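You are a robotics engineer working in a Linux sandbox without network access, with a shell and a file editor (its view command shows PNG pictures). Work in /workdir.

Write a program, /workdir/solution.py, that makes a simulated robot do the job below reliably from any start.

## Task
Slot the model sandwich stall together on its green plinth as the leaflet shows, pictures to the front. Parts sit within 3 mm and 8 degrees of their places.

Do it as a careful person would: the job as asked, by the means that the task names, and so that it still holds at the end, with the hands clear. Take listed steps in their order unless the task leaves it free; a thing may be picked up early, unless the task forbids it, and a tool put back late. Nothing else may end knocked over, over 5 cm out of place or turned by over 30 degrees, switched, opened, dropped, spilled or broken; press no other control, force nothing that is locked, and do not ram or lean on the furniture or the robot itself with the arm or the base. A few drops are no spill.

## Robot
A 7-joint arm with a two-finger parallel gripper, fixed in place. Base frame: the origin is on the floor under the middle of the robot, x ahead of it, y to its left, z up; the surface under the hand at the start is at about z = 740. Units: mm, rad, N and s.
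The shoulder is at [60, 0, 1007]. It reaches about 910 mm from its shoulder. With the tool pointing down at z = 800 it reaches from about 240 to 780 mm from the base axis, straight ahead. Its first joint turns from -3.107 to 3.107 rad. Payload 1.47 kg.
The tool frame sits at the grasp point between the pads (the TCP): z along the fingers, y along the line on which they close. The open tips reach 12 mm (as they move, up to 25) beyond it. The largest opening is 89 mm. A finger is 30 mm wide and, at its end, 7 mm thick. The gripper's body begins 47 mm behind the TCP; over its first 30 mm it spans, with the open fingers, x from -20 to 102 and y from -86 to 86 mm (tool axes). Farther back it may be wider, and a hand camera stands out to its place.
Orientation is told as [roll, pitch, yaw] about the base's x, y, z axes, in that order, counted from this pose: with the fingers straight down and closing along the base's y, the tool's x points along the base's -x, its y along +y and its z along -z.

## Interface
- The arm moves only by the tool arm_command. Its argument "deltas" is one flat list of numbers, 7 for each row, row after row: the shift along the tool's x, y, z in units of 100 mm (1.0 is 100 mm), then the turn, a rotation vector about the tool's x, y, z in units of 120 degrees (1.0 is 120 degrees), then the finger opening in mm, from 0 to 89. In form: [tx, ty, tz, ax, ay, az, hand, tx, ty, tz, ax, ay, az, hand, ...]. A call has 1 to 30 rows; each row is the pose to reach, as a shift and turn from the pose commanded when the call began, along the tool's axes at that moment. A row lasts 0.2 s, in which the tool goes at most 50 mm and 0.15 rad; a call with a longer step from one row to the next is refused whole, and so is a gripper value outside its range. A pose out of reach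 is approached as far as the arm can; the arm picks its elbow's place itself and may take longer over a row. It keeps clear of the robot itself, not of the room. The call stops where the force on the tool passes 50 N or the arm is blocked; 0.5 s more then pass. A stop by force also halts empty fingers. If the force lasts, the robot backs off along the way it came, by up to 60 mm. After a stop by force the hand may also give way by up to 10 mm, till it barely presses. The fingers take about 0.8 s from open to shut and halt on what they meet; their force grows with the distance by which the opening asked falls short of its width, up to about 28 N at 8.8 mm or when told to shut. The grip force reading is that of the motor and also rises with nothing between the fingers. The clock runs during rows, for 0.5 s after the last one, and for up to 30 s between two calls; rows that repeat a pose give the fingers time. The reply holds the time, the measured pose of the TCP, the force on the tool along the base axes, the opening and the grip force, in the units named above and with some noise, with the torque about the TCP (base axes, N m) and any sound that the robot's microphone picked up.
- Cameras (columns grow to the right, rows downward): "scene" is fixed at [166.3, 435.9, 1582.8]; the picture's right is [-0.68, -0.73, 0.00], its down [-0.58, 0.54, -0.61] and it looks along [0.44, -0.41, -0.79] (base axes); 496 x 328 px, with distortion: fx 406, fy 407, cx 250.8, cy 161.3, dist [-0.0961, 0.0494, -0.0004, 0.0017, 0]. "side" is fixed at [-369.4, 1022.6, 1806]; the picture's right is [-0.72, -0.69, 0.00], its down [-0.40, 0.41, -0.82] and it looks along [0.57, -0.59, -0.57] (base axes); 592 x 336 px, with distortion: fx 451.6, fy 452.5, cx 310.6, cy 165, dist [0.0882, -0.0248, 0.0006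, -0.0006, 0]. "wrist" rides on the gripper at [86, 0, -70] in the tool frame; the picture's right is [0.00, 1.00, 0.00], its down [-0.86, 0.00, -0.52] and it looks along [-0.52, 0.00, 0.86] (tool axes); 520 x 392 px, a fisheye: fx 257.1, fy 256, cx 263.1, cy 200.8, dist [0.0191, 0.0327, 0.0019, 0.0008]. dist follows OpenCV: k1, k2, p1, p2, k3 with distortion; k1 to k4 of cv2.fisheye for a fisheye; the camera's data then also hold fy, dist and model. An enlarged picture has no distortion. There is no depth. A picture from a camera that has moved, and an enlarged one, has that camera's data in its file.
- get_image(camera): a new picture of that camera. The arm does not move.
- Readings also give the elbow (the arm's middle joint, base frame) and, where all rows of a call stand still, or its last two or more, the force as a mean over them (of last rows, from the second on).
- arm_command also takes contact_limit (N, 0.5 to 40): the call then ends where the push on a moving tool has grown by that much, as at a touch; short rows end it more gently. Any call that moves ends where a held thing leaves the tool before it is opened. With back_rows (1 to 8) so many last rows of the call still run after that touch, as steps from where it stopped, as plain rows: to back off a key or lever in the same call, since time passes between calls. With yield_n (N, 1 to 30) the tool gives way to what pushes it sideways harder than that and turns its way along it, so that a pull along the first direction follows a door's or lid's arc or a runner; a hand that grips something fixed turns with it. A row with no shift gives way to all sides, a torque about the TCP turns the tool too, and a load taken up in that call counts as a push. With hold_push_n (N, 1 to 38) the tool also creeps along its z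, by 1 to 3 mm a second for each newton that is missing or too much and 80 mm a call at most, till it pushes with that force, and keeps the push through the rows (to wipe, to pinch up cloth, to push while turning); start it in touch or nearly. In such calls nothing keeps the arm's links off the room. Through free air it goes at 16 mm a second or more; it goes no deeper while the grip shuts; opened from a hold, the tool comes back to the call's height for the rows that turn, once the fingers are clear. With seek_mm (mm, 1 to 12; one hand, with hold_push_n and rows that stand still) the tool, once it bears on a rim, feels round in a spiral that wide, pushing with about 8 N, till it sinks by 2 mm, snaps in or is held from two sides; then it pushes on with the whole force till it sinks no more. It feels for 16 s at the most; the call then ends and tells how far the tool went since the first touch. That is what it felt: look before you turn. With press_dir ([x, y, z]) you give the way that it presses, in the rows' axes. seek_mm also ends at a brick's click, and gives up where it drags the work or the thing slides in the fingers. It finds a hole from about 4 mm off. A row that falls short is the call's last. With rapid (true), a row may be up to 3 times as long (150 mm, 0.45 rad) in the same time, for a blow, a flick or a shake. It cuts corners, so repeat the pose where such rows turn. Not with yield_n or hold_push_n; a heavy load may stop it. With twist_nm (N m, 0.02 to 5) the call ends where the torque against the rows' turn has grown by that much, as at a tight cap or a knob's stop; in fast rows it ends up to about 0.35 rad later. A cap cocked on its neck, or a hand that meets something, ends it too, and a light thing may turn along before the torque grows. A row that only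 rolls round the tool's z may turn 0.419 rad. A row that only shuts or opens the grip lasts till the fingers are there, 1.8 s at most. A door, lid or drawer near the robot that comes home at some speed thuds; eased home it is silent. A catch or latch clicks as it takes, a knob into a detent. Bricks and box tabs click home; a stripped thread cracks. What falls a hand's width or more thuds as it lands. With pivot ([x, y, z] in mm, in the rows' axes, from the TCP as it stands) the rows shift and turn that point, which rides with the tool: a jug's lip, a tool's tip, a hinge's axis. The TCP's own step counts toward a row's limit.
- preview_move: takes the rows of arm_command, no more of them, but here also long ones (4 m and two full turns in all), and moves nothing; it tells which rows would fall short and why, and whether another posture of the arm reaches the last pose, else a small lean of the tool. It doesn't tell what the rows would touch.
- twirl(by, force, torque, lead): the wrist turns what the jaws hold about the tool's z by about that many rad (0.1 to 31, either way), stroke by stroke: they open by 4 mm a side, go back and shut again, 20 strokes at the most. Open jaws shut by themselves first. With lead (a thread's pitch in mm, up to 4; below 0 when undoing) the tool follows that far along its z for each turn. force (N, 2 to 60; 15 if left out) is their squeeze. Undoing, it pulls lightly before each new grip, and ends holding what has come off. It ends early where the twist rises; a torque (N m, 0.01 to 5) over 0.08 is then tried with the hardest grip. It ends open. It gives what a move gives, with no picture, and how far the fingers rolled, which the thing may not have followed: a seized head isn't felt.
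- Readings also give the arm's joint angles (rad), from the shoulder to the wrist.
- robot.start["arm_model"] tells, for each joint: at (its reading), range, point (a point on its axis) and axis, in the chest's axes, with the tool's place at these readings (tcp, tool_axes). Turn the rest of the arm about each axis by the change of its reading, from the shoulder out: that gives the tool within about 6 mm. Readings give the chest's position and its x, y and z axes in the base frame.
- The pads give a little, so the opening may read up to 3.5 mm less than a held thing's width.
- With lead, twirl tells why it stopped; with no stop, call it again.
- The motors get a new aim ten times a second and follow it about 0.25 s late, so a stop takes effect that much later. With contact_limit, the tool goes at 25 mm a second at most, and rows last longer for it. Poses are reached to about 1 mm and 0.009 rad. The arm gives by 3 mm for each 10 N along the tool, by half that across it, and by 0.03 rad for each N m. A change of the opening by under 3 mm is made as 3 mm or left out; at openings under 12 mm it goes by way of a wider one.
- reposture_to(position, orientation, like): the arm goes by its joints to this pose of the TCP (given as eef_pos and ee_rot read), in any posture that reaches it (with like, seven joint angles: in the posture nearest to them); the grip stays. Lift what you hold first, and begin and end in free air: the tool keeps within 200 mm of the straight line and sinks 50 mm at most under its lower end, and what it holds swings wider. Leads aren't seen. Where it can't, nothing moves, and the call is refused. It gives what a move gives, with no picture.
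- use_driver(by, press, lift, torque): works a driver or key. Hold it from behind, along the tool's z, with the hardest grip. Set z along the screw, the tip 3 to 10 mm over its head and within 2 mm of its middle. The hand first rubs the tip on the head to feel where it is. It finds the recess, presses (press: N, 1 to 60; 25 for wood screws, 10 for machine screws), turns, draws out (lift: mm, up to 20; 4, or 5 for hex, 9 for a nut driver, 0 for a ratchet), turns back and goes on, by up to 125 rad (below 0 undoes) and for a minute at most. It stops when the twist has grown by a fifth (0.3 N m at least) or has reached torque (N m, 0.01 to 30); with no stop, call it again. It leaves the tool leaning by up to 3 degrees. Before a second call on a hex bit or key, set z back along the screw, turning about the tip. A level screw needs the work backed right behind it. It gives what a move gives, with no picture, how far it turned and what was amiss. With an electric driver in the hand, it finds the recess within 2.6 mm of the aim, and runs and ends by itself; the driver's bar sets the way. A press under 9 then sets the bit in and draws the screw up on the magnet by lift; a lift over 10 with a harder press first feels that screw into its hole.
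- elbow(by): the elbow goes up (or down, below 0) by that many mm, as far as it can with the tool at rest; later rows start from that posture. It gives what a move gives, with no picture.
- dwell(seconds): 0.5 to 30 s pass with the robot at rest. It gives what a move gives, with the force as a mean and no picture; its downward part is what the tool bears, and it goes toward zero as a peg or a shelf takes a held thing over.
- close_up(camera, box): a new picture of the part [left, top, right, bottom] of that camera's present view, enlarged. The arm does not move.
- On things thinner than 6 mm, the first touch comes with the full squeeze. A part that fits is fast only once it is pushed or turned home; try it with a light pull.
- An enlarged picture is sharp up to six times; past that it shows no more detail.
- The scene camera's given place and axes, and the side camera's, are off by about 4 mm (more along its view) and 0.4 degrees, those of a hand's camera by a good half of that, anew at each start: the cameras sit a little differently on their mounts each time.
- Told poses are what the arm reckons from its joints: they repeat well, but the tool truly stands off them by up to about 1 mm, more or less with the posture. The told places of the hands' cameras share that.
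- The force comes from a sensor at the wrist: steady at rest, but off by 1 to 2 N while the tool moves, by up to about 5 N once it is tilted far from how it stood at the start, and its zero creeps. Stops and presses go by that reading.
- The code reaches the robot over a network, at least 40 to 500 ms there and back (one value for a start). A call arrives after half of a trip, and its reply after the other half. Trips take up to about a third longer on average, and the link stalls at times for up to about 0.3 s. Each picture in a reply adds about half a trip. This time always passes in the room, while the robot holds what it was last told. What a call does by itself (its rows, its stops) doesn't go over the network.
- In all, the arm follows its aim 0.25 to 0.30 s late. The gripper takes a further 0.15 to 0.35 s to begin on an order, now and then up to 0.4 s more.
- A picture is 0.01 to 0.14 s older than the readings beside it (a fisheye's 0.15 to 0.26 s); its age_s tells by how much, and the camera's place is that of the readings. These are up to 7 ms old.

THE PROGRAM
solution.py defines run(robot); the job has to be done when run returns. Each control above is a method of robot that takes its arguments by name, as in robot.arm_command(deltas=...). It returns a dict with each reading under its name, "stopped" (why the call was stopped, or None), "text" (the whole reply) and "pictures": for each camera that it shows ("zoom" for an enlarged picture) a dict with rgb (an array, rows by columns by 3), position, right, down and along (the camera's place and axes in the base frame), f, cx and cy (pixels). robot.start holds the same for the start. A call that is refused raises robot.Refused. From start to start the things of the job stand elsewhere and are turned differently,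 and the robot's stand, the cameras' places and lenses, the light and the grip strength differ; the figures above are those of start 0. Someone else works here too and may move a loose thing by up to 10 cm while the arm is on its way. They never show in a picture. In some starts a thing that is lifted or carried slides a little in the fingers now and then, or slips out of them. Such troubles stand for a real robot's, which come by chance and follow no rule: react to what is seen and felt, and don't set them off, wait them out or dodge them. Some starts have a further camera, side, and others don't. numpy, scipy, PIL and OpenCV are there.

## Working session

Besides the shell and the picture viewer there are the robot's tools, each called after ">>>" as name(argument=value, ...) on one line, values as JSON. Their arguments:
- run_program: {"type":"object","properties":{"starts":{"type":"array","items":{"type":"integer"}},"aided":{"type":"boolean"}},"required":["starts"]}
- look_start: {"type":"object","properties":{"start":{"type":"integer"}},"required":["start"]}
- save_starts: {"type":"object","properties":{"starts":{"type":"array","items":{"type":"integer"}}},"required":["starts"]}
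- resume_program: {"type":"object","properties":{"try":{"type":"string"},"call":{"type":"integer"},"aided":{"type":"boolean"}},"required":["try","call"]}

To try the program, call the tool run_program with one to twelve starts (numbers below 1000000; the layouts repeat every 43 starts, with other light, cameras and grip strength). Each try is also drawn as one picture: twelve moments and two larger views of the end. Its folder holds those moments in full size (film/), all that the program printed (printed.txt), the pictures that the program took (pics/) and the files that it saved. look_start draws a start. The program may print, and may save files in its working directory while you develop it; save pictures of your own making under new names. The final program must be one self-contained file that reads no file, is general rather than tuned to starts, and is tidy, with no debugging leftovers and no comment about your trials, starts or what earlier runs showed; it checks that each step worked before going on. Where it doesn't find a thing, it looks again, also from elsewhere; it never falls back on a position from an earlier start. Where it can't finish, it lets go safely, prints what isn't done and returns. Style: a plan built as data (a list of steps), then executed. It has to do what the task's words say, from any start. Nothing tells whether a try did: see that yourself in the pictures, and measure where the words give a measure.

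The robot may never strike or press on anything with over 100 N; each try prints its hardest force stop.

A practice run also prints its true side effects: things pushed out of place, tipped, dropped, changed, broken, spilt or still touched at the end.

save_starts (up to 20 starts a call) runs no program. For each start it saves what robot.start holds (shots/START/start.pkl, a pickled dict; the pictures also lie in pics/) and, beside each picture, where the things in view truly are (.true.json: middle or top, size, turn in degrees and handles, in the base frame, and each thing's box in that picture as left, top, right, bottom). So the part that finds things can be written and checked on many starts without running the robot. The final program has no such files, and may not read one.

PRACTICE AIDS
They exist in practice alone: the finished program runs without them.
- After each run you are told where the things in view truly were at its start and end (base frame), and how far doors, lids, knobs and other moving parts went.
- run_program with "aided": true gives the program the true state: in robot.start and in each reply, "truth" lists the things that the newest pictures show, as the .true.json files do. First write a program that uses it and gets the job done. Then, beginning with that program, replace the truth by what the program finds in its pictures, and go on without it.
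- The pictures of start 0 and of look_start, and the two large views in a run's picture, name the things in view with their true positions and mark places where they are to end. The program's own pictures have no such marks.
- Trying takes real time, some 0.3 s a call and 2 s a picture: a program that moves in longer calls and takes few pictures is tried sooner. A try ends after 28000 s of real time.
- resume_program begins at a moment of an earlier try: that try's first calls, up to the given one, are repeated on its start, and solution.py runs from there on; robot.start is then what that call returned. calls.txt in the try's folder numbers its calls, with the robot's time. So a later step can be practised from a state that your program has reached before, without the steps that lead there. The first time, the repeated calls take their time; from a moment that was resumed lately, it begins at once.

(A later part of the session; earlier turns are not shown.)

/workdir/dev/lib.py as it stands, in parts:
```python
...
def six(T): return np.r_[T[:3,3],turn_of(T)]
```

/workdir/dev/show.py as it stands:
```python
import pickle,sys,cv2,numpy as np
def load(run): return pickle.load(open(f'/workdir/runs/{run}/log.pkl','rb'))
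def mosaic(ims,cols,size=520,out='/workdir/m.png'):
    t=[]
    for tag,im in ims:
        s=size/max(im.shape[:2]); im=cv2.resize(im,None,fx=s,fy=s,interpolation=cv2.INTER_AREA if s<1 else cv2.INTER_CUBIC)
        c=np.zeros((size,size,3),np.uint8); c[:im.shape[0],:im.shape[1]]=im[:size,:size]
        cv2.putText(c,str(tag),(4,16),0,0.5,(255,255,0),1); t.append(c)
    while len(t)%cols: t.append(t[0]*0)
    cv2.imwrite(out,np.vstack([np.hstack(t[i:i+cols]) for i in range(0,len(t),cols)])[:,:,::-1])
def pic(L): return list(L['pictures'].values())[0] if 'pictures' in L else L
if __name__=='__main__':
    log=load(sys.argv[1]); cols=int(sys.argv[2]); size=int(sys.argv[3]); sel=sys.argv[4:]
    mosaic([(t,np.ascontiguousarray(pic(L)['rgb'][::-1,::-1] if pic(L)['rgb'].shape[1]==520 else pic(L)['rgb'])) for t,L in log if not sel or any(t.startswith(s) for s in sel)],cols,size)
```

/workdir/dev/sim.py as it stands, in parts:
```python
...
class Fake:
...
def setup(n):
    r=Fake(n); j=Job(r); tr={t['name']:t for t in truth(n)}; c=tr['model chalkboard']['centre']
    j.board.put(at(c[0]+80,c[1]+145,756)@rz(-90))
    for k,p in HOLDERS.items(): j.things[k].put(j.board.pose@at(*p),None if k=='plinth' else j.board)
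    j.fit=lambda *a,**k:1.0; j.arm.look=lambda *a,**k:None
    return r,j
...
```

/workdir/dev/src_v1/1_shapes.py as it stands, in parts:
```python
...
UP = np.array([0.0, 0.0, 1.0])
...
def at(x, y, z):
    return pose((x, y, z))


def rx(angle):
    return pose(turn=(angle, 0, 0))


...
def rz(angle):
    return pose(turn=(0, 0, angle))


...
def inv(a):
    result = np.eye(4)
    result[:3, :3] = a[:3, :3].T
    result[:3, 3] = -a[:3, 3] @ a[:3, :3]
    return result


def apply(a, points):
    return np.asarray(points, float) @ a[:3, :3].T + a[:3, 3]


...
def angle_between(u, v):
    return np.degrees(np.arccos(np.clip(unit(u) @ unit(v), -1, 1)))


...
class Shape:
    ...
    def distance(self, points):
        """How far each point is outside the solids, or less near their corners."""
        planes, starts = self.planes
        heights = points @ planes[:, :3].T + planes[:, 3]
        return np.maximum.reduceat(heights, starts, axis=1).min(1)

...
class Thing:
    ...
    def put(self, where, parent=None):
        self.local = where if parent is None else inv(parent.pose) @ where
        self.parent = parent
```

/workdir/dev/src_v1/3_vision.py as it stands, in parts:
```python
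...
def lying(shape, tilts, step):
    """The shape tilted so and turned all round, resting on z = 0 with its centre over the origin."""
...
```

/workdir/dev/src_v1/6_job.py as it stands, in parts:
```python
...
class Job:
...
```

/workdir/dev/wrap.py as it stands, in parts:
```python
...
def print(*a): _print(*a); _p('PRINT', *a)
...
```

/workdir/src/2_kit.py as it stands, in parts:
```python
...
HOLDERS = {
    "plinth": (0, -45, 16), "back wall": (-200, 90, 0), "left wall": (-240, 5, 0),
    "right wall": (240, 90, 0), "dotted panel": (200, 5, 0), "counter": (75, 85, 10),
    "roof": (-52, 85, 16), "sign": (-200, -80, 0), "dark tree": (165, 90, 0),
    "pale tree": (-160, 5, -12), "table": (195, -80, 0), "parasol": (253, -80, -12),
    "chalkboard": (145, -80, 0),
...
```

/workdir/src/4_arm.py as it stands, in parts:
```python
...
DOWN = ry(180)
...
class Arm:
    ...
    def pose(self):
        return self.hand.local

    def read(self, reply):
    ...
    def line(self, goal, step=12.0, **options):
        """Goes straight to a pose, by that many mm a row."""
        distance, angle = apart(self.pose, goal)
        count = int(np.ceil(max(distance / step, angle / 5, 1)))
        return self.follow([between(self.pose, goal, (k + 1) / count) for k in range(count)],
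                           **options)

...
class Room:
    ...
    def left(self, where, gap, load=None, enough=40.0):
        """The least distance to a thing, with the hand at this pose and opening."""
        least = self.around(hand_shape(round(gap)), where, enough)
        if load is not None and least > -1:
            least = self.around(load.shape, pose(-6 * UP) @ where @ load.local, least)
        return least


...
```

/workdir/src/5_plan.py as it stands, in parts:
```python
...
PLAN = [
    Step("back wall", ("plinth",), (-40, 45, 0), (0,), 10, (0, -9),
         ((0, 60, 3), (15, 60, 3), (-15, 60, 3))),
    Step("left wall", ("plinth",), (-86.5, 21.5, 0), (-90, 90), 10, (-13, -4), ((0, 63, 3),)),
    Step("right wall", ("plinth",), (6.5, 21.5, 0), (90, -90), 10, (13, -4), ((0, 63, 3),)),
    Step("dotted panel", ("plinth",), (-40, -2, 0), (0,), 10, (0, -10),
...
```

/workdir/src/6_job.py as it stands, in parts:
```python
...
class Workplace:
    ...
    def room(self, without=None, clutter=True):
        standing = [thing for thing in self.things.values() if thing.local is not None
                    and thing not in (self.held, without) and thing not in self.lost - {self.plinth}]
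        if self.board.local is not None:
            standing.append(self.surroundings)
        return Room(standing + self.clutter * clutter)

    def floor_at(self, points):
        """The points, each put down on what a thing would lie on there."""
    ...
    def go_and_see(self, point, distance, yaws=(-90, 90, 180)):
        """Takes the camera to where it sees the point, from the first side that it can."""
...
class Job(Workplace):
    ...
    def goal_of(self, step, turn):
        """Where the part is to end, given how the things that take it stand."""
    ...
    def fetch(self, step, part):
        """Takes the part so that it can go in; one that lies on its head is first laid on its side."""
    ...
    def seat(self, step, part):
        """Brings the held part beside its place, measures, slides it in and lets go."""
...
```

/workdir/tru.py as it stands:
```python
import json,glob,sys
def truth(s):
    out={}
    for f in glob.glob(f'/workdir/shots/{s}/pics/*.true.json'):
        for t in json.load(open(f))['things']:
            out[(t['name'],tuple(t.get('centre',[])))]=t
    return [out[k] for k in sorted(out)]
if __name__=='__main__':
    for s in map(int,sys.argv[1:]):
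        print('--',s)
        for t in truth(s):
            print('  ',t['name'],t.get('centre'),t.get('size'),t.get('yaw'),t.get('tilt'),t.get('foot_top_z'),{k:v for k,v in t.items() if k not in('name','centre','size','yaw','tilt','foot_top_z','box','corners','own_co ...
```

```bash
cd /workdir && sed -n 1,270p src/6_job.py
```

```text
# ---------------------------------------------------------------- looking

BENCH = 740.0
AHEAD = np.array([550.0, 60.0, BENCH])
VANTAGES = corners((390, 620), (-400, -150, 100, 350), (BENCH,))


def surround(thing, margin):
    """Points that take in a thing with a margin round it."""
    points = apply(thing.pose, np.vstack(thing.shape.solids))
    return (points[:, None] + margin * np.vstack([np.eye(3), -np.eye(3)])).reshape(-1, 3)


def viewpoint(point, yaw, lean, distance):
    """The hand's pose from which its camera sees the point from that side, clear of the fingers."""
    ahead = np.array([86, 0, -70]) + distance * np.array([-0.26, 0, 0.966])
    return pose(point) @ rz(yaw) @ ry(-lean) @ DOWN @ pose(-ahead)


def upright(where):
    result = swing(where[:3, 2], UP) @ where
    result[:3, 3] = where[:3, 3]
    return result


class Workplace:
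    """Keeps track of where the things are, and takes the hand about among them."""

    def __init__(self, robot):
        self.arm = Arm(robot)
        self.hand, self.wrist = self.arm.hand, self.arm.cameras["wrist"]
        self.things = {name: Thing(name, shape) for name, shape in SHAPES.items()}
        self.board, self.plinth = self.things["board"], self.things["plinth"]
        self.surroundings = Thing("surroundings", SURROUNDINGS, np.eye(4), self.board)
        self.lost, self.clutter, self.held = set(), [], None

    def present(self):
        return [thing for thing in self.things.values()
                if thing.local is not None and thing not in self.lost]

    def room(self, without=None, clutter=True):
        standing = [thing for thing in self.things.values() if thing.local is not None
                    and thing not in (self.held, without) and thing not in self.lost - {self.plinth}]
        if self.board.local is not None:
            standing.append(self.surroundings)
        return Room(standing + self.clutter * clutter)

    def floor_at(self, points):
        """The points, each put down on what a thing would lie on there."""
        points = np.array(points, float)
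        points[:, 2] = BENCH + 16 if self.board.local is None else self.board.pose[2, 3] - 16
        for thing in (self.board, self.plinth):
            if thing in self.present():
                flat = apply(inv(thing.pose), points) * (1, 1, 0)
                points[thing.shape.distance(flat - UP) < 0, 2] = thing.pose[2, 3]
        return points

    def travel(self, goal, opening=None):
        """Takes the hand to the goal; tells whether there was a way."""
        arm = self.arm
        for again in range(3):
            gap = max(arm.gap, opening or 0)
            rows = (route(arm, goal, self.room(), gap, self.held)
                    or self.clutter and route(arm, goal, self.room(clutter=False), gap, self.held))
            if not rows:
                return False
            arm.opening = arm.opening if opening is None else opening
            if not arm.follow(rows):
                raise Trouble(f"the arm stopped on its way ({arm.stopped})")
            distance, angle = apart(arm.pose, goal)
            if distance < 3 + again and angle < 1.5 + again:
                return True
        return False

    def go_and_see(self, point, distance, yaws=(-90, 90, 180)):
        """Takes the camera to where it sees the point, from the first side that it can."""
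        room = self.room()
        for (far, lean), yaw in itertools.product(((0, 0), (60, 0), (0, 15), (60, 30)), yaws):
            goal = viewpoint(point, yaw, lean, distance + far)
            if room.left(goal, self.arm.gap, self.held) > 12 and self.travel(goal):
                return True
        return False

    def fit(self, views, shown, free):
        return fit(views, shown, free, [self.hand, *self.present()])

    def survey(self):
        """Finds the plinth, the board and the parts that may have rolled off it."""
        arm, plinth, board = self.arm, self.plinth, self.board
        self.find(plinth)
        board.put(plinth.pose @ inv(at(*HOLDERS["plinth"])))
        parts = [thing for thing in self.things.values() if thing not in (board, plinth)]
        for part in parts:
            part.put(board.pose @ at(*HOLDERS[part.name]), board)
        self.calibrate()
        board.put(plinth.pose @ inv(at(*HOLDERS["plinth"])))
        views = []
        for point in apply(board.pose, [(-150, 0, 0), (150, 0, 0)]):
            if self.go_and_see(point, 330):
                views.append(arm.look(grid(point, 170, 170)))
        self.fit(views, [board], {board: (25, 25, 0, 0, 0, 5)})
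        if self.fit(views, [board], {board: (2, 2, 0, 0, 0, 0.4)}) < 0.5:
            raise Trouble("the parts board was not found")
        scene = arm.look(surround(board, 20), "scene")
        for reach in (4, 1):
            self.fit([scene], self.present(), {scene.camera: reach * np.repeat((1, 0.1), 3)})
        loose = [part for part in parts if part.shape.profile]
        self.lost |= {part for part in loose if not self.confirm(part)}
        for part in loose:
            if part in self.lost:
                self.find(part)

    def calibrate(self):
        """Feels how high the plinth is, then sees it from three sides to learn how the camera sits."""
        arm, plinth = self.arm, self.plinth
        if (not self.travel(plinth.pose @ at(30, 0, tip_of(0) + 18) @ DOWN, 0)
                or arm.shift(-32 * UP, step=2.5, contact_limit=2.5)):
            raise Trouble("the fingers did not meet the plinth")
        plinth.local[2, 3] = arm.pose[2, 3] - tip_of(0)
        arm.shift(20 * UP)
        views = []
        for yaw in (-90, 180, 90):
            if self.go_and_see(plinth.pose[:3, 3], 230, (yaw,)):
                views.append(arm.look(surround(plinth, 12)))
                self.fit(views[-1:], [plinth], {plinth: (3, 3, 0, 0, 0, 1), self.wrist: (0, 0, 2, 0, 0, 0)})
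                quality = self.fit(views, [plinth], {plinth: (2, 2, 0, 0, 0, 0.5),
                                                     self.wrist: (2, 2, 2, 0.25, 0.25, 0.25)})
        if len(views) < 2 or quality < 0.85:
            raise Trouble("the plinth did not stay where it was seen")

    def confirm(self, part, yaws=(-90, 90, 180)):
        """Whether a close look shows the part where it is thought to be."""
        return (self.go_and_see(part.centre, 200, yaws)
                and self.refit([self.arm.look(surround(part, 10))], part) > 0.6)

    def refit(self, views, part):
        """Measures anew a part that stands where it was."""
        spread = (1.5, 1.5, 0.5, 1.5, 1.5, 0) if part.shape.profile else (1, 1, 0.1, 1, 0.2, 0.5)
        before = part.local
        quality = self.fit(views, [part], {part: spread})
        if quality < 0.6:
            part.local = before
        return quality

    def candidates(self, view, thing, places, gap, most):
        """Scores and poses of the thing at those of the places that the view shows."""
        places = self.floor_at(places)
        others = [other for other in self.present() if not other.rides_on(thing)]
        others += [self.hand] + [self.surroundings] * (self.board.local is not None)
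        places = places[~view.hidden(places + 6 * UP, None, others)]
        rests = lying(thing.shape, RESTS[thing.name], 15 if thing.shape.profile else 6)
        return search(view, thing, rests, places, gap, most)

    def find(self, thing):
        """Looks for a thing from above: round where it last was, then ever farther off."""
        last = AHEAD if thing.local is None else thing.centre
        self.lost.add(thing)
        for point in self.floor_at([last, *sorted(VANTAGES, key=lambda p: norm(p - last))]):
            if not self.go_and_see(point, 330):
                continue
            view = self.arm.look(grid(point, 180, 180))
            places = grid(point, 280, max(4, thing.shape.radius / 20))
            for score, guess in self.candidates(view, thing, places, 2.5 * thing.shape.radius, 3):
                if score > 0.2 and self.examine(thing, apply(guess, thing.shape.centre)):
                    self.lost.remove(thing)
                    return
        raise Trouble(f"the {thing.name} was not found")

    def examine(self, thing, point):
        """Whether close looks show the thing near the point; it is then put there."""
        arm, reach = self.arm, thing.shape.radius + 25
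        if not self.go_and_see(point, 170 + 0.8 * reach):
            return False
        views, before = [arm.look(grid(point, reach, reach))], (thing.local, thing.parent)
        places = grid(point, 36, max(2, thing.shape.radius / 35))
        level = thing is self.plinth
        spread = (4, 4, 10 * (self.board.local is None), 0, 0, 3) if level else (3, 3, 4, 5, 5, 4)
        tried = [(0.0, None)]
        for _, guess in self.candidates(views[0], thing, places, 12, 4):
            thing.put(guess)
            tried.append((self.fit(views, [thing], {thing: spread}), thing.local))
        quality, thing.local = max(tried, key=lambda item: item[0])
        if quality > 0.7 and not level and self.go_and_see(thing.centre, 200, (180, 135, -135)):
            views.append(arm.look(surround(thing, 20)))
            quality = self.fit(views, [thing], {thing: spread})
        if quality <= 0.7:
            thing.local, thing.parent = before
        elif not level:
            self.note_clutter(thing)
        return quality > 0.7

    def note_clutter(self, part):
        """Takes what is coloured on the bench round the part for something to keep off."""
        view = self.arm.look(grid(part.centre, 150, 150))
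        points = self.floor_at(grid(part.centre, 200, 5))
        spots = np.rint(view.project(points + 10 * UP)).astype(int)
        seen = view.inside(spots, 1) & (points[:, 2] < self.board.pose[2, 3] - 8)
        seen &= ~view.hidden(points + 10 * UP, None, [self.hand, self.surroundings, part, *self.present()])
        if seen.sum() < 500:
            return
        tint = tints(view.rgb)[tuple(spots[seen].T[::-1])]
        seen[seen] = norm(tint - np.median(tint, 0), axis=1) > 0.3
        mask = cv2.morphologyEx(seen.reshape(81, 81).astype(np.uint8), cv2.MORPH_OPEN, np.ones((4, 4)))
        count, labels = cv2.connectedComponents(mask)
        for label in range(1, count):
            foot = points[labels.ravel() == label]
            foot = foot[ConvexHull(foot[:, :2]).vertices]
            top = (3 * foot + foot.mean(0)) / 4 + 55 * UP
            self.clutter.append(Thing("clutter", Shape([np.vstack([foot, foot + 25 * UP, top])]), np.eye(4)))


# ---------------------------------------------------------------- holding

@dataclass
class Grip:
    """Where the hand is in the frame of the part that it holds, and how wide that is."""
    hand: np.ndarray
    width: float
    cost: float

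    @property
    def opening(self):
        return self.width + (10 if self.width < 20 else 12)


def grips_for(step):
    """The ways to hold a part, the plainest first."""
    shape, grips = SHAPES[step.part], []
    alone = Room([Thing(step.part, shape, np.eye(4))])
    tilts = range(0, 181, 10) if shape.profile else range(-50, 51, 5)
    insets = (11, 8, 5.5) if shape.profile else (8,)
    for (rank, (x, z, width)), tilt, inset in itertools.product(enumerate(step.holds), tilts, insets):
        for flip in (0, 180):
            hand = at(x, 0, z) @ ry(tilt) @ rz(flip) @ DOWN @ at(0, 0, inset - tip_of(width))
            grip = Grip(hand, width, abs(tilt) + 12 * rank - 4 * inset)
            if alone.left(hand, grip.opening, enough=3) > 1.5:
                grips.append(grip)
    return sorted(grips, key=lambda grip: grip.cost)


def pinched(part, grip):
    """The held part's pose in the hand once the pads have centred and squared it."""
    local = part.local
    point = apply(grip.hand, (0, 0, tip_of(grip.width) - 8))
    spot = apply(local, point) * (1, 0, 1)
    if part.shape.profile:
        squared = swing(local[:3, 2], local[:3, 2] * (1, 0, 1)) @ local
    else:
        squared = swing(local[:3, :3] @ grip.hand[:3, 1], np.array([0, 1.0, 0])) @ local
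    return pose(spot - apply(squared, point)) @ squared


def rolls_of(part):
    """The poses that the part may as well be taken to have: a round one's, rolled about its axis."""
    where = part.pose
    if not part.shape.profile:
        return [where]
    if abs(where[2, 2]) < 0.98:
        where = where @ rz(np.degrees(np.arctan2(where[2, 1], where[2, 0])))
    rolls = [where @ rz(roll) for roll in ANY]
    return sorted((r for r in rolls if abs(r[2, 1]) < 0.3), key=lambda r: round(abs(r[2, 1]), 1))


def way_out(room, where, gap):
    """The shift, along the fingers or straight up, on which the open hand has the more room."""
    ways = (-40 * where[:3, 2], 40 * UP)
    rooms = [min(room.left(pose(way * share) @ where, gap, enough=6) for share in (0.25, 0.5, 1))
             for way in ways]
```

```bash
cd /workdir && sed -n 270,530p src/6_job.py
```

```text
             for way in ways]
    return ways[rooms[1] > rooms[0] + 0.5]


# ---------------------------------------------------------------- the job

class Job(Workplace):
    """Takes the parts and fits them."""

    def __init__(self, robot):
        super().__init__(robot)
        self.places, self.grip = {"plinth": np.eye(4)}, None

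    def goal_of(self, step, turn):
        """Where the part is to end, given how the things that take it stand."""
        ideal, actual = [], []
        for name in step.onto:
            mouth = [(x, 0, MOUTHS[name]) for x in (-10, 10)]
            ideal += list(apply(self.places[name], mouth))
            actual += list(apply(inv(self.plinth.pose) @ self.things[name].pose, mouth))
        ideal, actual = (np.array(points)[:, :2] @ (1, 1j) for points in (ideal, actual))
        yaw = np.angle(((actual - actual.mean()) * np.conj(ideal - ideal.mean())).sum())
        middle = actual.mean() + (complex(*step.place[:2]) - ideal.mean()) * np.exp(1j * yaw)
        local = at(middle.real, middle.imag, step.place[2]) @ rz(np.degrees(yaw) + turn)
        return upright(self.plinth.pose @ local)

    def suits(self, room, where, grip, lift, margin):
        """Whether the open hand has room at this pose and can go up from it."""
        return (where[2, 2] < -0.3
                and all(room.left(pose(UP * z) @ where, grip.opening, enough=margin + 1) > margin
                        for z in (0, lift / 2))
                and all(self.arm.chain.solve(pose(UP * z) @ where) is not None for z in (lift, 0)))

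    def choose(self, step, part, goals, lift):
        """A grip on the part as it lies with which it can be put at one of the goals, or None."""
        grips = grips_for(step)
        for margin, clutter in ((5.0, True), (2.0, True), (2.0, False))[:2 + bool(self.clutter)]:
            room = self.room(part, clutter)
            for grip in grips:
                starts = (r for r in rolls_of(part) if self.suits(room, r @ grip.hand, grip, 30, margin))
                start = next(starts, None)
                if start is not None and any(self.suits(room, goal @ grip.hand, grip, lift, margin)
                                             for goal in goals):
                    part.put(start)
                    return grip
        return None

    def pick(self, part, grip):
        arm, goal = self.arm, part.pose @ grip.hand
        way = way_out(self.room(), goal, grip.opening)
        if not any(self.travel(pose(shift) @ goal, grip.opening) for shift in (way, 30 * UP)):
            raise Trouble(f"there is no way to the {part.name}")
        if self.refit([arm.look(surround(part, 8))], part) < 0.6:
            self.lost.add(part)
            raise Trouble(f"the {part.name} is not where it was")
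        goal = part.pose @ grip.hand
        if not all(arm.line(stop, contact_limit=5) for stop in (between(goal, arm.pose, 0.12), goal)):
            raise Trouble(f"the fingers met something on their way to the {part.name}")
        arm.fingers(0)
        if abs(arm.gap - grip.width + 1) > 2.4:
            raise Trouble(f"the fingers did not close on the {part.name}")
        part.put(part.pose, self.hand)
        part.local = pinched(part, grip)
        self.held, self.grip = part, grip
        arm.shift(UP * 24, step=4)
        self.check_hold()

    def check_hold(self):
        if self.arm.gap < max(1.2, self.grip.width - 5):
            raise Trouble(f"the {self.held.name} has slipped out")

    def let_go(self, where, parent=None):
        """Opens the fingers, takes the part to be at that pose and draws the hand away."""
        arm = self.arm
        arm.fingers(self.grip.opening)
        self.held.put(where, parent)
        self.held = None
        arm.shift(way_out(self.room(), arm.pose, arm.gap), step=7, contact_limit=6)

    def clear_spots(self, tilt, part):
        """Poses of the part, tilted so, on the bench before the board and well away from things."""
        others = [thing for thing in self.present() + self.clutter if thing is not part]
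        points = self.floor_at(apply(self.board.pose, corners(range(-200, 201, 50), (-215,), (0,))))
        room = np.min([other.shape.distance(apply(inv(other.pose), points + 8 * UP)) for other in others], 0)
        order = np.argsort(norm(points - part.centre, axis=1) - 10 * np.minimum(room, 80))
        return [pose(point) @ rest for point in points[order[:2]] for rest in lying(part.shape, [tilt], 30)]

    def put_down(self, spots):
        """Lowers the held part at the first of the poses that suits, till it touches."""
        arm, part, room = self.arm, self.held, self.room()
        for margin, spot in itertools.product((5.0, 1.0, -3.0), spots):
            goal = spot @ inv(part.local)
            if self.suits(room, goal, self.grip, 25, margin) and self.travel(pose(25 * UP) @ goal):
                break
        else:
            raise Trouble(f"there is no place to put the {part.name} down")
        arm.shift(-35 * UP, step=3, contact_limit=2.5, rest=0)
        self.let_go(part.pose)
        self.lost.add(part)

    def fetch(self, step, part):
        """Takes the part so that it can go in; one that lies on its head is first laid on its side."""
        for _ in range(3):
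            if part in self.lost:
                self.find(part)
            goals = [self.goal_of(step, turn) for turn in step.turns]
            grip = self.choose(step, part, goals, step.depth + 8)
            if grip is not None:
                return self.pick(part, grip)
            spots = self.clear_spots(SIDE_TILTS.get(part.name, 0), part)
            grip = self.choose(step, part, spots, 25)
            if grip is None:
                break
            self.pick(part, grip)
            self.put_down(spots)
        raise Trouble(f"there is no way to hold the {part.name}")

    def seat(self, step, part):
        """Brings the held part beside its place, measures, slides it in and lets go."""
        room = self.room()
        for margin, turn in itertools.product((12.0, 5.0, 2.0, 0.5), step.turns):
            goal = self.goal_of(step, turn)
            wait = pose(self.plinth.pose[:3, :3] @ (*step.aside, step.depth + 15)) @ goal
            if (self.suits(room, goal @ inv(part.local), self.grip, step.depth + 8, margin)
                    and self.travel(wait @ inv(part.local))):
                break
        else:
            raise Trouble(f"there is no way to the {part.name}'s place")
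        self.sight(step, part, turn)
        self.feel_in(step, part, turn)
        self.places[part.name] = at(*step.place) @ rz(turn)
        self.let_go(self.goal_of(step, turn), self.plinth)

    def sight(self, step, part, turn):
        """Measures what takes the held part, and the part, which may have slid in the fingers."""
        arm, plinth = self.arm, self.plinth
        self.check_hold()
        mouth = self.goal_of(step, turn) @ at(0, 0, step.depth)
        view = arm.look(np.vstack([surround(part, 10), apply(mouth, part.shape.skin)]))
        views = [view, arm.look(surround(part, 15), "scene")]
        before = plinth.local
        if self.fit([view], [plinth], {plinth: (1, 1, 0, 0, 0, 0.4)}) < 0.6:
            plinth.local = before
            if not self.confirm_plinth():
                self.lost.add(plinth)
                raise Trouble("the plinth is not where it was")
        for name in set(step.onto) - {"plinth"}:
            thing = self.things[name]
            self.fit([view], [thing], {thing: (0.4, 0.4, 0.1, 0.4, 0.2, 0.4)})
        if part.shape.profile:
            self.fit(views, [part], {part: (2.5, 1, 3.5, 2, 4, 0)})
            self.fit([view], [part], {part: (0.7, 0.7, 0.5, 1, 1, 0)})
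        else:
            self.fit(views, [part], {part: (1.5, 0.4, 4, 0.4, 2, 0.4)})
            self.fit([view], [part], {part: (0.4, 0.4, 0.1, 0.3, 0.2, 0.3)})

    def confirm_plinth(self):
        plinth = self.plinth
        view = self.arm.look(surround(plinth, 15))
        return self.fit([view], [plinth], {plinth: (3, 3, 0, 0, 0, 1.5)}) > 0.6

    def feel_in(self, step, part, turn):
        """Lowers the part at the likeliest spot, again and again, till it slides home."""
        arm = self.arm
        lead = part.shape.skin[:, 2].min() if step.depth < 30 else 36
        spots = grid(0, 3, 0.1)[:, :2]
        chance = 1 / (1 + ((spots / (0.6, 0.4)) ** 2).sum(1)) ** 2.5
        height = step.depth + 11

        def offset():
            return apply(inv(self.goal_of(step, turn)) @ part.pose, (0, 0, lead)) - (0, 0, lead)

        def window(spot):
            return 1 / (1 + (((spots - spot) / step.play) ** 6).sum(-1))

        for _ in range(12):
            goal, trials = self.goal_of(step, turn), spots[np.argsort(-chance)[:200]]
            best = trials[np.argmax(window(trials[:, None]) @ chance)]
            for _ in range(5):
                wanted = goal @ at(*best, height) @ inv(part.local)
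                if apart(arm.pose, wanted)[1] < 0.35:
                    wanted = pose(goal[:3, :3] @ (np.r_[best, height] - offset())) @ arm.pose
                arm.line(wanted, step=4, contact_limit=4)
                if window(offset()[:2]) @ chance > 0.7 * window(best) @ chance:
                    break
            arm.shift(-UP * (offset()[2] + 6), step=3, contact_limit=4, rest=0)
            self.check_hold()
            if abs(offset()[2]) > 1.5:
                self.sight(step, part, turn)
            if offset()[2] < -3:
                raise Trouble(f"the {part.name} has missed its place")
            if offset()[2] < 1.8:
                return
            chance *= 1 - 0.9 * window(offset()[:2])
            height = offset()[2] + 2.5
            arm.shift(UP * 2.5, rest=0)
        raise Trouble(f"the {part.name} does not go in")

    def sits_well(self, part, views):
        """Whether the views show the fitted part at its place."""
        before, place = part.local, self.plinth.pose @ self.places[part.name]
        quality = self.fit(views, [part], {part: (0.8, 0.8, 1.2, 1, 1, 0 if part.shape.profile else 1)})
        distance = norm(part.centre - apply(place, part.shape.centre))
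        if quality < 0.5:
            part.local = before
        return quality >= 0.5 and distance < 2.6 and apart(part.pose, place)[1] < 6

    def check(self, part):
        arm = self.arm
        views = [arm.look(surround(part, 10)), arm.look(surround(part, 15), "scene")]
        if self.sits_well(part, views):
            return
        for yaws in ((135, 90), (-135, -90)):
            if self.go_and_see(part.centre, 220, yaws):
                views = views[2:] + [arm.look(surround(part, 15))]
                if self.sits_well(part, views):
                    return
        raise Trouble(f"the {part.name} does not sit at its place")

    def recover(self):
        """Gets the hand clear after a trouble, and notes a part that has left it."""
        arm = self.arm
        arm.follow([arm.pose], rest=4)
        if self.held is None:
            arm.fingers(max(arm.opening, arm.gap + 10) if arm.opening < 10 else arm.opening)
        elif arm.gap < max(1.2, self.grip.width - 5):
            self.held.put(self.held.pose)
            self.lost.add(self.held)
            self.held = None
        arm.shift(UP * 30, step=5, contact_limit=10)

    def do(self, step):
        """Does a step, trying anew after a trouble; tells whether it is done."""
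        part = self.things[step.part]
        for _ in range(5):
            try:
                if self.plinth in self.lost:
                    self.find(self.plinth)
                if self.held is None:
                    self.fetch(step, part)
                self.seat(step, part)
                self.check(part)
                return True
            except Trouble as trouble:
                print(f"{step.part}: {trouble}")
                self.recover()
        return False


def run(robot):
    job = Job(robot)
    job.survey()
    for step in PLAN:
        if not job.do(step):
            print("not done:", step.part)
            return
    job.go_and_see(job.plinth.centre, 330)
    print("The stall is complete.")
```

```bash
cd /workdir && cat dev/wrap.py dev/sim.py dev/lib.py dev/rv.py; ls runs | tail -12; nproc
```

```text
# ======== development wrapper (never in the final file)
import pickle as _pk, time as _tm, traceback as _tb
np.set_printoptions(precision=2, suppress=True, linewidth=200)
_LOG = []; _S = {'n': 0, 't': 0}
def _six(T): return np.r_[T[:3, 3], turn_of(T)]
def _p(*a):
    with open('trace.txt', 'a') as f: print(f"[{_S['n']} {_S['t']:.0f}]", *a, file=f)
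def _snap(things, view): return {t.name: view.where(t).copy() for t in things if t.local is not None}
_fit0 = fit
def fit(views, shown, free, things):
    before = {t: t.local.copy() for t in free}
    things0 = things; things = list(things) + [t for t in shown if t not in things]
    pre = [(_snap(things + [v.camera], v)) for v in views]
    q = _fit0(views, shown, free, things0)
    k = len(_LOG)
    _LOG.append(dict(views=[v.idx for v in views], shown=[t.name for t in shown], free={t.name: s for t, s in free.items()},
                     pre=pre, post=[_snap(things + [v.camera], v) for v in views], q=q, call=_S['n']))
    _p(f"  fit#{k} v{[v.idx for v in views]} q={q:.2f}", *[f"{t.name}:{_six(inv(pose(pivot_of(t))) @ inv(before[t]) @ t.local @ pose(pivot_of(t)))}" for t in free])
    return q
_VIEWS = []
_vi = View.__init__
def _vinit(self, picture, camera, hand):
    _vi(self, picture, camera, hand); self.idx = len(_VIEWS)
    _VIEWS.append(dict(lens=dict(picture), camera=camera.name, campose=camera.pose.copy(), hand=hand.pose.copy(), gap=_S.get('gap', 89), truth=_S.get('truth'), call=_S['n']))
View.__init__ = _vinit
def _truth(T):
    job = _S.get('job'); T = T['things'] if isinstance(T, dict) else T; out = []
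    for t in T:
        if 'centre' not in t or 'yaw' not in t: continue
        c = np.array(t['centre'])
        near = [x for x in job.present() if x.name.split()[-1] in t['name'].split() and (x.name.split()[0] in t['name'] or 'side wall' in t['name'] and x.name != 'back wall')] if job else []
        if not near: continue
        x = min(near, key=lambda x: norm(x.centre - c)); e = x.centre - c
        if x is job.held or norm(e) > 3.5 and x.name != 'board': out.append(f"{x.name}{'*' * (x is job.held)} true{c} y{t['yaw']} t{t.get('tilt')} err{e.round(1)}")
    if out: _p('   TRUTH', '; '.join(out))
class _Robot:
    def __init__(s, r): s.r = r; s.start = r.start; s.Refused = r.Refused
    def __getattr__(s, name):
        f = getattr(s.r, name)
        def call(**k):
            _S['n'] += 1; L = f(**k)
            if 'time' in L: _S['t'] = L['time']
            if L.get('truth') and name == 'close_up': _truth(L['truth']); _S['truth'] = L['truth']
            if 'eef_pos' in L:
                _S['gap'] = L['finger_gap']; d = k.get('deltas', [0] * 7)
                _p('@' + name[:3], len(d) // 7, *[f'{a[:4]}={b}' for a, b in k.items() if a != 'deltas'], np.array(L['eef_pos']), np.degrees(L['ee_rot']).round(1), 'F', np.array(L['ft_force']), 'g', L['finger_gap'], L['grip_force'], (L['stopped'] or '')[:60],
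                   ' | '.join(l for l in L['text'].split('\n') if not l.startswith(('time', 'eef', 'ee_', 'ft_', 'moment', 'finger_', 'grip_', 'joint', 'elbow', 'chest', 'mean', 'stopped', 'truth')))[:200])
            return L
        return call
def _trace(cls, name, show):
    f = getattr(cls, name)
    def g(self, *a, **k):
        _p('>>', name, *[getattr(x, 'part', getattr(x, 'name', '')) for x in a][:1]); t0 = _tm.process_time()
        r = f(self, *a, **k)
        if show: _p('<<', name, show(self, r, *a), f'cpu {_tm.process_time() - t0:.1f}')
        return r
    setattr(cls, name, g)
_trace(Workplace, 'calibrate', lambda s, r: (_six(inv(s.arm.mount) @ s.wrist.local), _six(s.plinth.pose)))
_trace(Job, 'choose', lambda s, r, *a: r and (_six(r.hand @ DOWN), r.width))
for _n in ('pick', 'seat', 'put_down', 'check', 'recover'): _trace(Job, _n, None)
_trace(Workplace, 'find', lambda s, r, t: (t.centre, round(angle_between(t.pose[:3, 2], UP)), len(s.clutter)))
_trace(Workplace, 'examine', lambda s, r, t, p: (p, r))
_print = print
def print(*a): _print(*a); _p('PRINT', *a)
_ji = Job.__init__
def _jinit(self, robot): _ji(self, robot); _S['job'] = self
Job.__init__ = _jinit
_fi = Job.feel_in
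def _feel(self, step, part, turn, *a):
    goal = self.goal_of(step, turn); rd = self.arm.read
    lead = part.shape.skin[:, 2].min() if step.depth < 30 else 36
    def read(L): rd(L); _p('    off' + '!' * bool(L['stopped']), _six(at(0, 0, -lead) @ inv(self.goal_of(step, turn)) @ part.pose @ at(0, 0, lead)))
    self.arm.read = read
    try: return _fi(self, step, part, turn, *a)
    finally: del self.arm.read
Job.feel_in = _feel
_run0 = run
def run(robot):
    try: _run0(_Robot(robot))
    except BaseException: _print(_tb.format_exc()[-300:]); _p(_tb.format_exc())
    finally:
        _pk.dump(dict(fits=_LOG, views=_VIEWS), open('log.pkl', 'wb')); print('calls', _S['n'], 'time', _S['t'], 'pics', len(_VIEWS), 'cpu', round(_tm.process_time()))
# kinematic dry run: no pictures, fits are skipped
from lib import *
import copy
class Fake:
    class Refused(Exception): pass
    def __init__(s,n):
        s.start=pickle.load(open(f'/workdir/shots/{n}/start.pkl','rb')); s.ch=Chain(s.start); s.T=s.ch.tool.copy(); s.g=89; s.q=np.array(s.start['joint angles']); s.rows=0; s.calls=0; s.width=0
    def arm_command(s,deltas,**k):
        d=np.array(deltas).reshape(-1,7); assert len(d)<=30; s.rows+=len(d); s.calls+=1
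        P=[s.T]+[s.T@pose(r[:3]*100,r[3:6]*120) for r in d]
        for a,b in zip(P,P[1:]): x,y=apart(a,b); assert x<50 and y<8.59,(x,y)
        s.T=P[-1]; s.g=max(d[-1,6],s.width if d[-1,6]<s.width else 0); q=s.ch.solve(s.T)
        if q is None: print('   (no ik)',six(s.T@DOWN))
        else: s.q=q
        return {'eef_pos':s.T[:3,3],'ee_rot':Rotation.from_matrix((s.T@DOWN)[:3,:3]).as_euler('xyz'),'finger_gap':s.g,'joint angles':s.q,'ft_force':[0,0,0],'stopped':None,'grip_force':0}
def setup(n):
    r=Fake(n); j=Job(r); tr={t['name']:t for t in truth(n)}; c=tr['model chalkboard']['centre']
    j.board.put(at(c[0]+80,c[1]+145,756)@rz(-90))
    for k,p in HOLDERS.items(): j.things[k].put(j.board.pose@at(*p),None if k=='plinth' else j.board)
    j.fit=lambda *a,**k:1.0; j.arm.look=lambda *a,**k:None
    return r,j
if __name__=='__main__':
  for n in map(int,sys.argv[1:]):
    r,j=setup(n); print('== start',n,j.board.pose[:2,3]); pk=j.pick
    def pick(part,grip):
        r.width=grip.width; print(part.name,'grip',six(grip.hand@DOWN).round(0),'pick',six(part.pose@grip.hand@DOWN).round(0),end=' '); pk(part,grip)
    j.pick=pick; rl=j.release
    def release(*a): print('place',six(r.T@DOWN).round(0),'room',round(j.room().left(r.T,a[1].opening),1),end=' '); rl(*a)
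    j.release=release
    for st in PLAN:
        t0=time.time(); r0=r.rows
        try: j.do(st)
        except Trouble as e: print('TROUBLE',e); break
        print('rows',r.rows-r0,'cpu',round(time.time()-t0,1))
import sys,glob,pickle,time
sys.path.insert(0,'/workdir/dev'); sys.path.insert(0,'/workdir')
for _f in sorted(glob.glob('/workdir/src/[0-9]*.py')): exec(compile(open(_f).read(),_f,'exec'))
from show import load,pic,mosaic
from tru import truth
np.set_printoptions(precision=2,suppress=True,linewidth=170)
def overlay(view,shown,things,scale=1):
    im=cv2.resize(view.rgb.astype(np.uint8),None,fx=scale,fy=scale,interpolation=cv2.INTER_CUBIC)
    for t in shown:
        p,w,d=view.marks(t,things,400)
        if not len(p): continue
        o,s,g=view.edges_across(p,w,d,4); wt=matches(o,s,np.zeros(len(p)),2.0)[0]
        for u,k in zip(view.project(p),wt):
            cv2.circle(im,tuple(np.rint(((u+.5)*scale-.5)*16).astype(int)),18,(0,255,255) if k>.3 else (255,0,255),-1,cv2.LINE_AA,4)
    return im
def six(T): return np.r_[T[:3,3],turn_of(T)]
# python3 dev/rv.py RUN cols size fit#...   overlays of logged fits
from lib import *
import os
def getlog(run):
    d=[x for x in sorted(glob.glob('/workdir/runs/*')) if os.path.basename(x).startswith(run)][0]; return pickle.load(open(d+'/log.pkl','rb'))
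def rebuild(L,k,when='post',vi=-1):
    f=L['fits'][k]; v=L['views'][f['views'][vi]]; P=f[when][vi]
    hand=Thing('hand',hand_shape(round(v['gap']*2)/2),v['hand']); cam=Thing(v['camera'],None,P[v['camera']])
    T={n:Thing(n,SHAPES[n],p.copy()) for n,p in P.items() if n in SHAPES}; T['hand']=hand
    return View(v['lens'],cam,hand),T,f
if __name__=='__main__':
    L=getlog(sys.argv[1]); ims=[]
    for a in sys.argv[4:]:
        if a[0]=='v': ims.append((a,np.ascontiguousarray(L['views'][int(a[1:])]['lens']['rgb'][::-1,::-1] if L['views'][int(a[1:])]['camera']=='wrist' else L['views'][int(a[1:])]['lens']['rgb']))); continue
        k,_,vi=a.lstrip('p').partition('.'); v,T,f=rebuild(L,int(k),'pre' if a[0]=='p' else 'post',int(vi or -1))
        im=overlay(v,[T[n] for n in f['shown']],list(T.values()))
        ims.append((f"{a} {f['shown'][0]} {f['q']:.2f}",np.ascontiguousarray(im[::-1,::-1] if v.camera.name=='wrist' else im)))
    mosaic(ims,int(sys.argv[2]),int(sys.argv[3]))
014_start24
014_start26
014_start30
014_start8
015_start10
015_start11
015_start13
015_start14
015_start16
015_start21
015_start29
015_start4
2
```

```bash
cd /workdir && cat tru.py && python3 - <<'E'
import sys; sys.path.insert(0,'/workdir')
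from tru import truth
for n in (21,8,26,0):
    print(n,[ (t['name'],t.get('centre'),t.get('yaw'),t.get('tilt')) for t in truth(n) if 'para' in t['name'] or 'table' in t['name'] or 'napk' in t['name']])
print([t for t in truth(0)])
E
```

```text
import json,glob,sys
def truth(s):
    out={}
    for f in glob.glob(f'/workdir/shots/{s}/pics/*.true.json'):
        for t in json.load(open(f))['things']:
            out[(t['name'],tuple(t.get('centre',[])))]=t
    return [out[k] for k in sorted(out)]
if __name__=='__main__':
    for s in map(int,sys.argv[1:]):
        print('--',s)
        for t in truth(s):
            print('  ',t['name'],t.get('centre'),t.get('size'),t.get('yaw'),t.get('tilt'),t.get('foot_top_z'),{k:v for k,v in t.items() if k not in('name','centre','size','yaw','tilt','foot_top_z','box','corners','own_corners')})
21 [('model parasol', [498.0, -62.0, 765.0], 100.0, 51), ('model table', [515.0, 20.0, 764.0], -90.0, 0)]
8 [('model parasol', [469.0, -255.0, 772.0], -97.0, 144), ('model table', [528.0, -233.0, 758.0], -20.0, 180)]
26 [('model parasol', [509.0, -173.0, 765.0], -54.0, 51), ('model table', [369.0, 46.0, 753.0], -12.0, 76)]
0 [('blue napkin', [594.0, -358.0, 764.0], None, None), ('model parasol', [376.0, -252.0, 772.0], 0.0, 144), ('model table', [515.0, -80.0, 764.0], -90.0, 0)]
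[{'name': 'blue napkin', 'centre': [594.0, -358.0, 764.0], 'corners': [[547.0, -322.0, 749.0], [542.0, -460.0, 773.0], [655.0, -418.0, 779.0], [666.0, -316.0, 765.0]], 'top_z': 798.0, 'own_corners': [[649.0, -301.0, 779.0], [585.0, -311.0, 753.0], [542.0, -460.0, 773.0], [672.0, -385.0, 754.0]], 'lies_open': 0.25, 'box': [323, 75, 376, 118]}, {'name': 'dark tree half', 'centre': [685.0, -50.0, 787.0], 'size': [48.0, 3.0, 81.0], 'yaw': -90.0, 'tilt': 0, 'foot_top_z': [746.0, 827.0], 'box': [245, 118, 259, 140]}, {'name': 'dotted stall panel', 'centre': [600.0, -85.0, 770.0], 'size': [96.0, 3.0, 48.0], 'yaw': -90.0, 'tilt': 0, 'foot_top_z': [746.0, 794.0], 'box': [270, 131, 297, 159]}, {'name': 'model chalkboard', 'centre': [515.0, -30.0, 771.0], 'size': [28.0, 3.0, 50.0], 'yaw': -90.0, 'tilt': 0, 'foot_top_z': [746.0, 796.0], 'box': [288, 167, 298, 184]}, {'name': 'model parasol', 'centre': [376.0, -252.0, 772.0], 'size': [46.0, 46.0, 77.0], 'yaw': 0.0, 'tilt': 144, 'foot_top_z': [724.0, 820.0], 'box': [379, 149, 403, 173]}, {'name': 'model table', 'centre': [515.0, -80.0, 764.0], 'size': [34.0, 34.0, 37.0], 'yaw': -90.0, 'tilt': 0, 'foot_top_z': [746.0, 783.0], 'box': [300, 157, 314, 173]}, {'name': 'pale tree half', 'centre': [600.0, 275.0, 780.0], 'size': [48.0, 3.0, 72.0], 'yaw': -90.0, 'tilt': 0, 'foot_top_z': [744.0, 816.0], 'box': [161, 216, 180, 235]}, {'name': 'stall back wall', 'centre': [685.0, 315.0, 788.0], 'size': [96.0, 3.0, 84.0], 'yaw': -90.0, 'tilt': 0, 'foot_top_z': [746.0, 830.0], 'box': [110, 189, 154, 232]}, {'name': 'stall counter', 'centre': [680.0, 40.0, 769.0], 'size': [86.0, 24.0, 6.0], 'yaw': -90.0, 'tilt': 0, 'foot_top_z': [766.0, 772.0], 'box': [211, 141, 242, 166]}, {'name': 'stall plinth', 'centre': [550.0, 115.0, 764.0], 'size': [210.0, 120.0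, 16.0], 'yaw': -90.0, 'tilt': 0, 'foot_top_z': [756.0, 772.0], 'box': [188, 163, 289, 250]}, {'name': 'stall side wall', 'centre': [600.0, 355.0, 791.0], 'size': [42.0, 3.0, 90.0], 'yaw': -90.0, 'tilt': 0, 'foot_top_z': [746.0, 836.0], 'box': [127, 232, 151, 260]}, {'name': 'stall side wall', 'centre': [685.0, -125.0, 791.0], 'size': [42.0, 3.0, 90.0], 'yaw': -90.0, 'tilt': 0, 'foot_top_z': [746.0, 836.0], 'box': [265, 100, 278, 128]}, {'name': 'stall sign', 'centre': [515.0, 315.0, 767.0], 'size': [62.0, 3.0, 42.0], 'yaw': -90.0, 'tilt': 0, 'foot_top_z': [746.0, 788.0], 'box': [166, 254, 193, 279]}, {'name': 'striped stall roof', 'centre': [679.0, 167.0, 774.0], 'size': [116.0, 58.0, 22.0], 'yaw': -90.0, 'tilt': 0, 'foot_top_z': [763.0, 785.0], 'box': [162, 160, 214, 204]}]
```

```bash
cd /workdir && python3 - <<'E'
s=open('dev/sim.py').read()
s=s[:s.index('def setup(n):')]+'''def setup(n,seed=0):
    r=Fake(n); j=Job(r); tr={t['name']:t for t in truth(n)}; c=tr['model chalkboard']['centre']
    j.board.put(at(c[0]+80,c[1]+145,756)@rz(-90)); rng=np.random.default_rng(n+seed)
    for k,p in HOLDERS.items(): j.things[k].put(j.board.pose@at(*p),None if k=='plinth' else j.board)
    for k in ('table','parasol'):
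        t=tr.get('model '+k); th=j.things[k]
        if t and t['tilt']:
            best=[]
            for yaw in rng.permutation(np.arange(0,360,5)):
                T=pose(t['centre'])@rz(yaw)@rx(t['tilt'])@pose(-th.shape.centre); P=apply(T,th.shape.skin)
                best.append((min(0,j.board.shape.distance(apply(inv(j.board.pose),P)).min()+1.5),len(best),T))
            th.put(max(best,key=lambda b:b[:2])[2])
    j.fit=lambda *a,**k:1.0; j.arm.look=lambda *a,**k:None
    def find(t):
        tilt={'table':76,'parasol':67}[t.name]; z=t.pose[:3,2]; yaw=np.degrees(np.arctan2(z[1],z[0]))+90
        t.put(pose(j.floor_at([t.centre])[0])@rz(yaw)@lying(t.shape,[tilt],360)[0]); j.lost.discard(t)
        assert j.go_and_see(t.centre,200,(180,135,-135))
    j.find=find
    def feel(step,part,turn): j.arm.line(j.goal_of(step,turn)@inv(part.local))
    j.feel_in=feel
    return r,j
if __name__=='__main__':
  V='-v' in sys.argv; L='-l' in sys.argv
  for n in [int(a) for a in sys.argv[1:] if a[0]!='-']:
    r,j=setup(n); print('== start',n,j.board.pose[:2,3]); pk=j.pick; out=[]
    def pick(part,grip):
        r.width=grip.width; out.extend([part.name,round(angle_between(part.pose[:3,2],UP)),'grip',six(grip.hand@DOWN).round(0),'lean',round(angle_between((part.pose@grip.hand)[:3,2],-UP))]); pk(part,grip)
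    j.pick=pick; rl=j.let_go
    def release(*a): out.extend(['place lean',round(angle_between(r.T[:3,2],-UP)),'room',round(j.room().left(r.T,j.grip.opening),1)]); rl(*a)
    j.let_go=release
    for st in PLAN:
        t0=time.time(); r0=r.rows; out.clear(); part=j.things[st.part]
        if L and not part.shape.profile and st.part!='chalkboard':
            j.places[st.part]=at(*st.place)@rz(st.turns[0]); part.put(j.plinth.pose@j.places[st.part],j.plinth); continue
        try: j.fetch(st,part); j.seat(st,part)
        except Trouble as e: print(*out,'TROUBLE',e); break
        if V or part.shape.profile: print(*out,'rows',r.rows-r0,'cpu',round(time.time()-t0,1))
'''
open('dev/sim.py','w').write(s)
E
cd dev && time python3 sim.py -v 2 && time python3 sim.py -l 21 8 26 0 29
```

```text
== start 2 [595.  65.]Traceback (most recent call last):
  File "/workdir/dev/sim.py", line 50, in <module>
    try: j.fetch(st,part); j.seat(st,part)
         ~~~~~~~^^^^^^^^^
  File "/workdir/src/6_job.py", line 378, in fetch
    return self.pick(part, grip)
           ~~~~~~~~~^^^^^^^^^^^^
  File "/workdir/dev/sim.py", line 42, in pick
    r.width=grip.width; out.extend([part.name,round(angle_between(part.pose[:3,2],UP)),'grip',six(grip.hand@DOWN).round(0),'lean',round(angle_between((part.pose@grip.hand)[:3,2],-UP))]); pk(part,grip)
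                                                                                                                                                                                           ~~^^^^^^^^^^^
  File "/workdir/src/6_job.py", line 319, in pick
    way = way_out(self.room(), goal, grip.opening)
  File "/workdir/src/6_job.py", line 271, in way_out
    return ways[rooms[1] > rooms[0] + 0.5]
           ~~~~^^^^^^^^^^^^^^^^^^^^^^^^^^^
TypeError: tuple indices must be integers or slices, not numpy.bool

real	0m0.903s
user	0m0.806s
sys	0m0.104s
```

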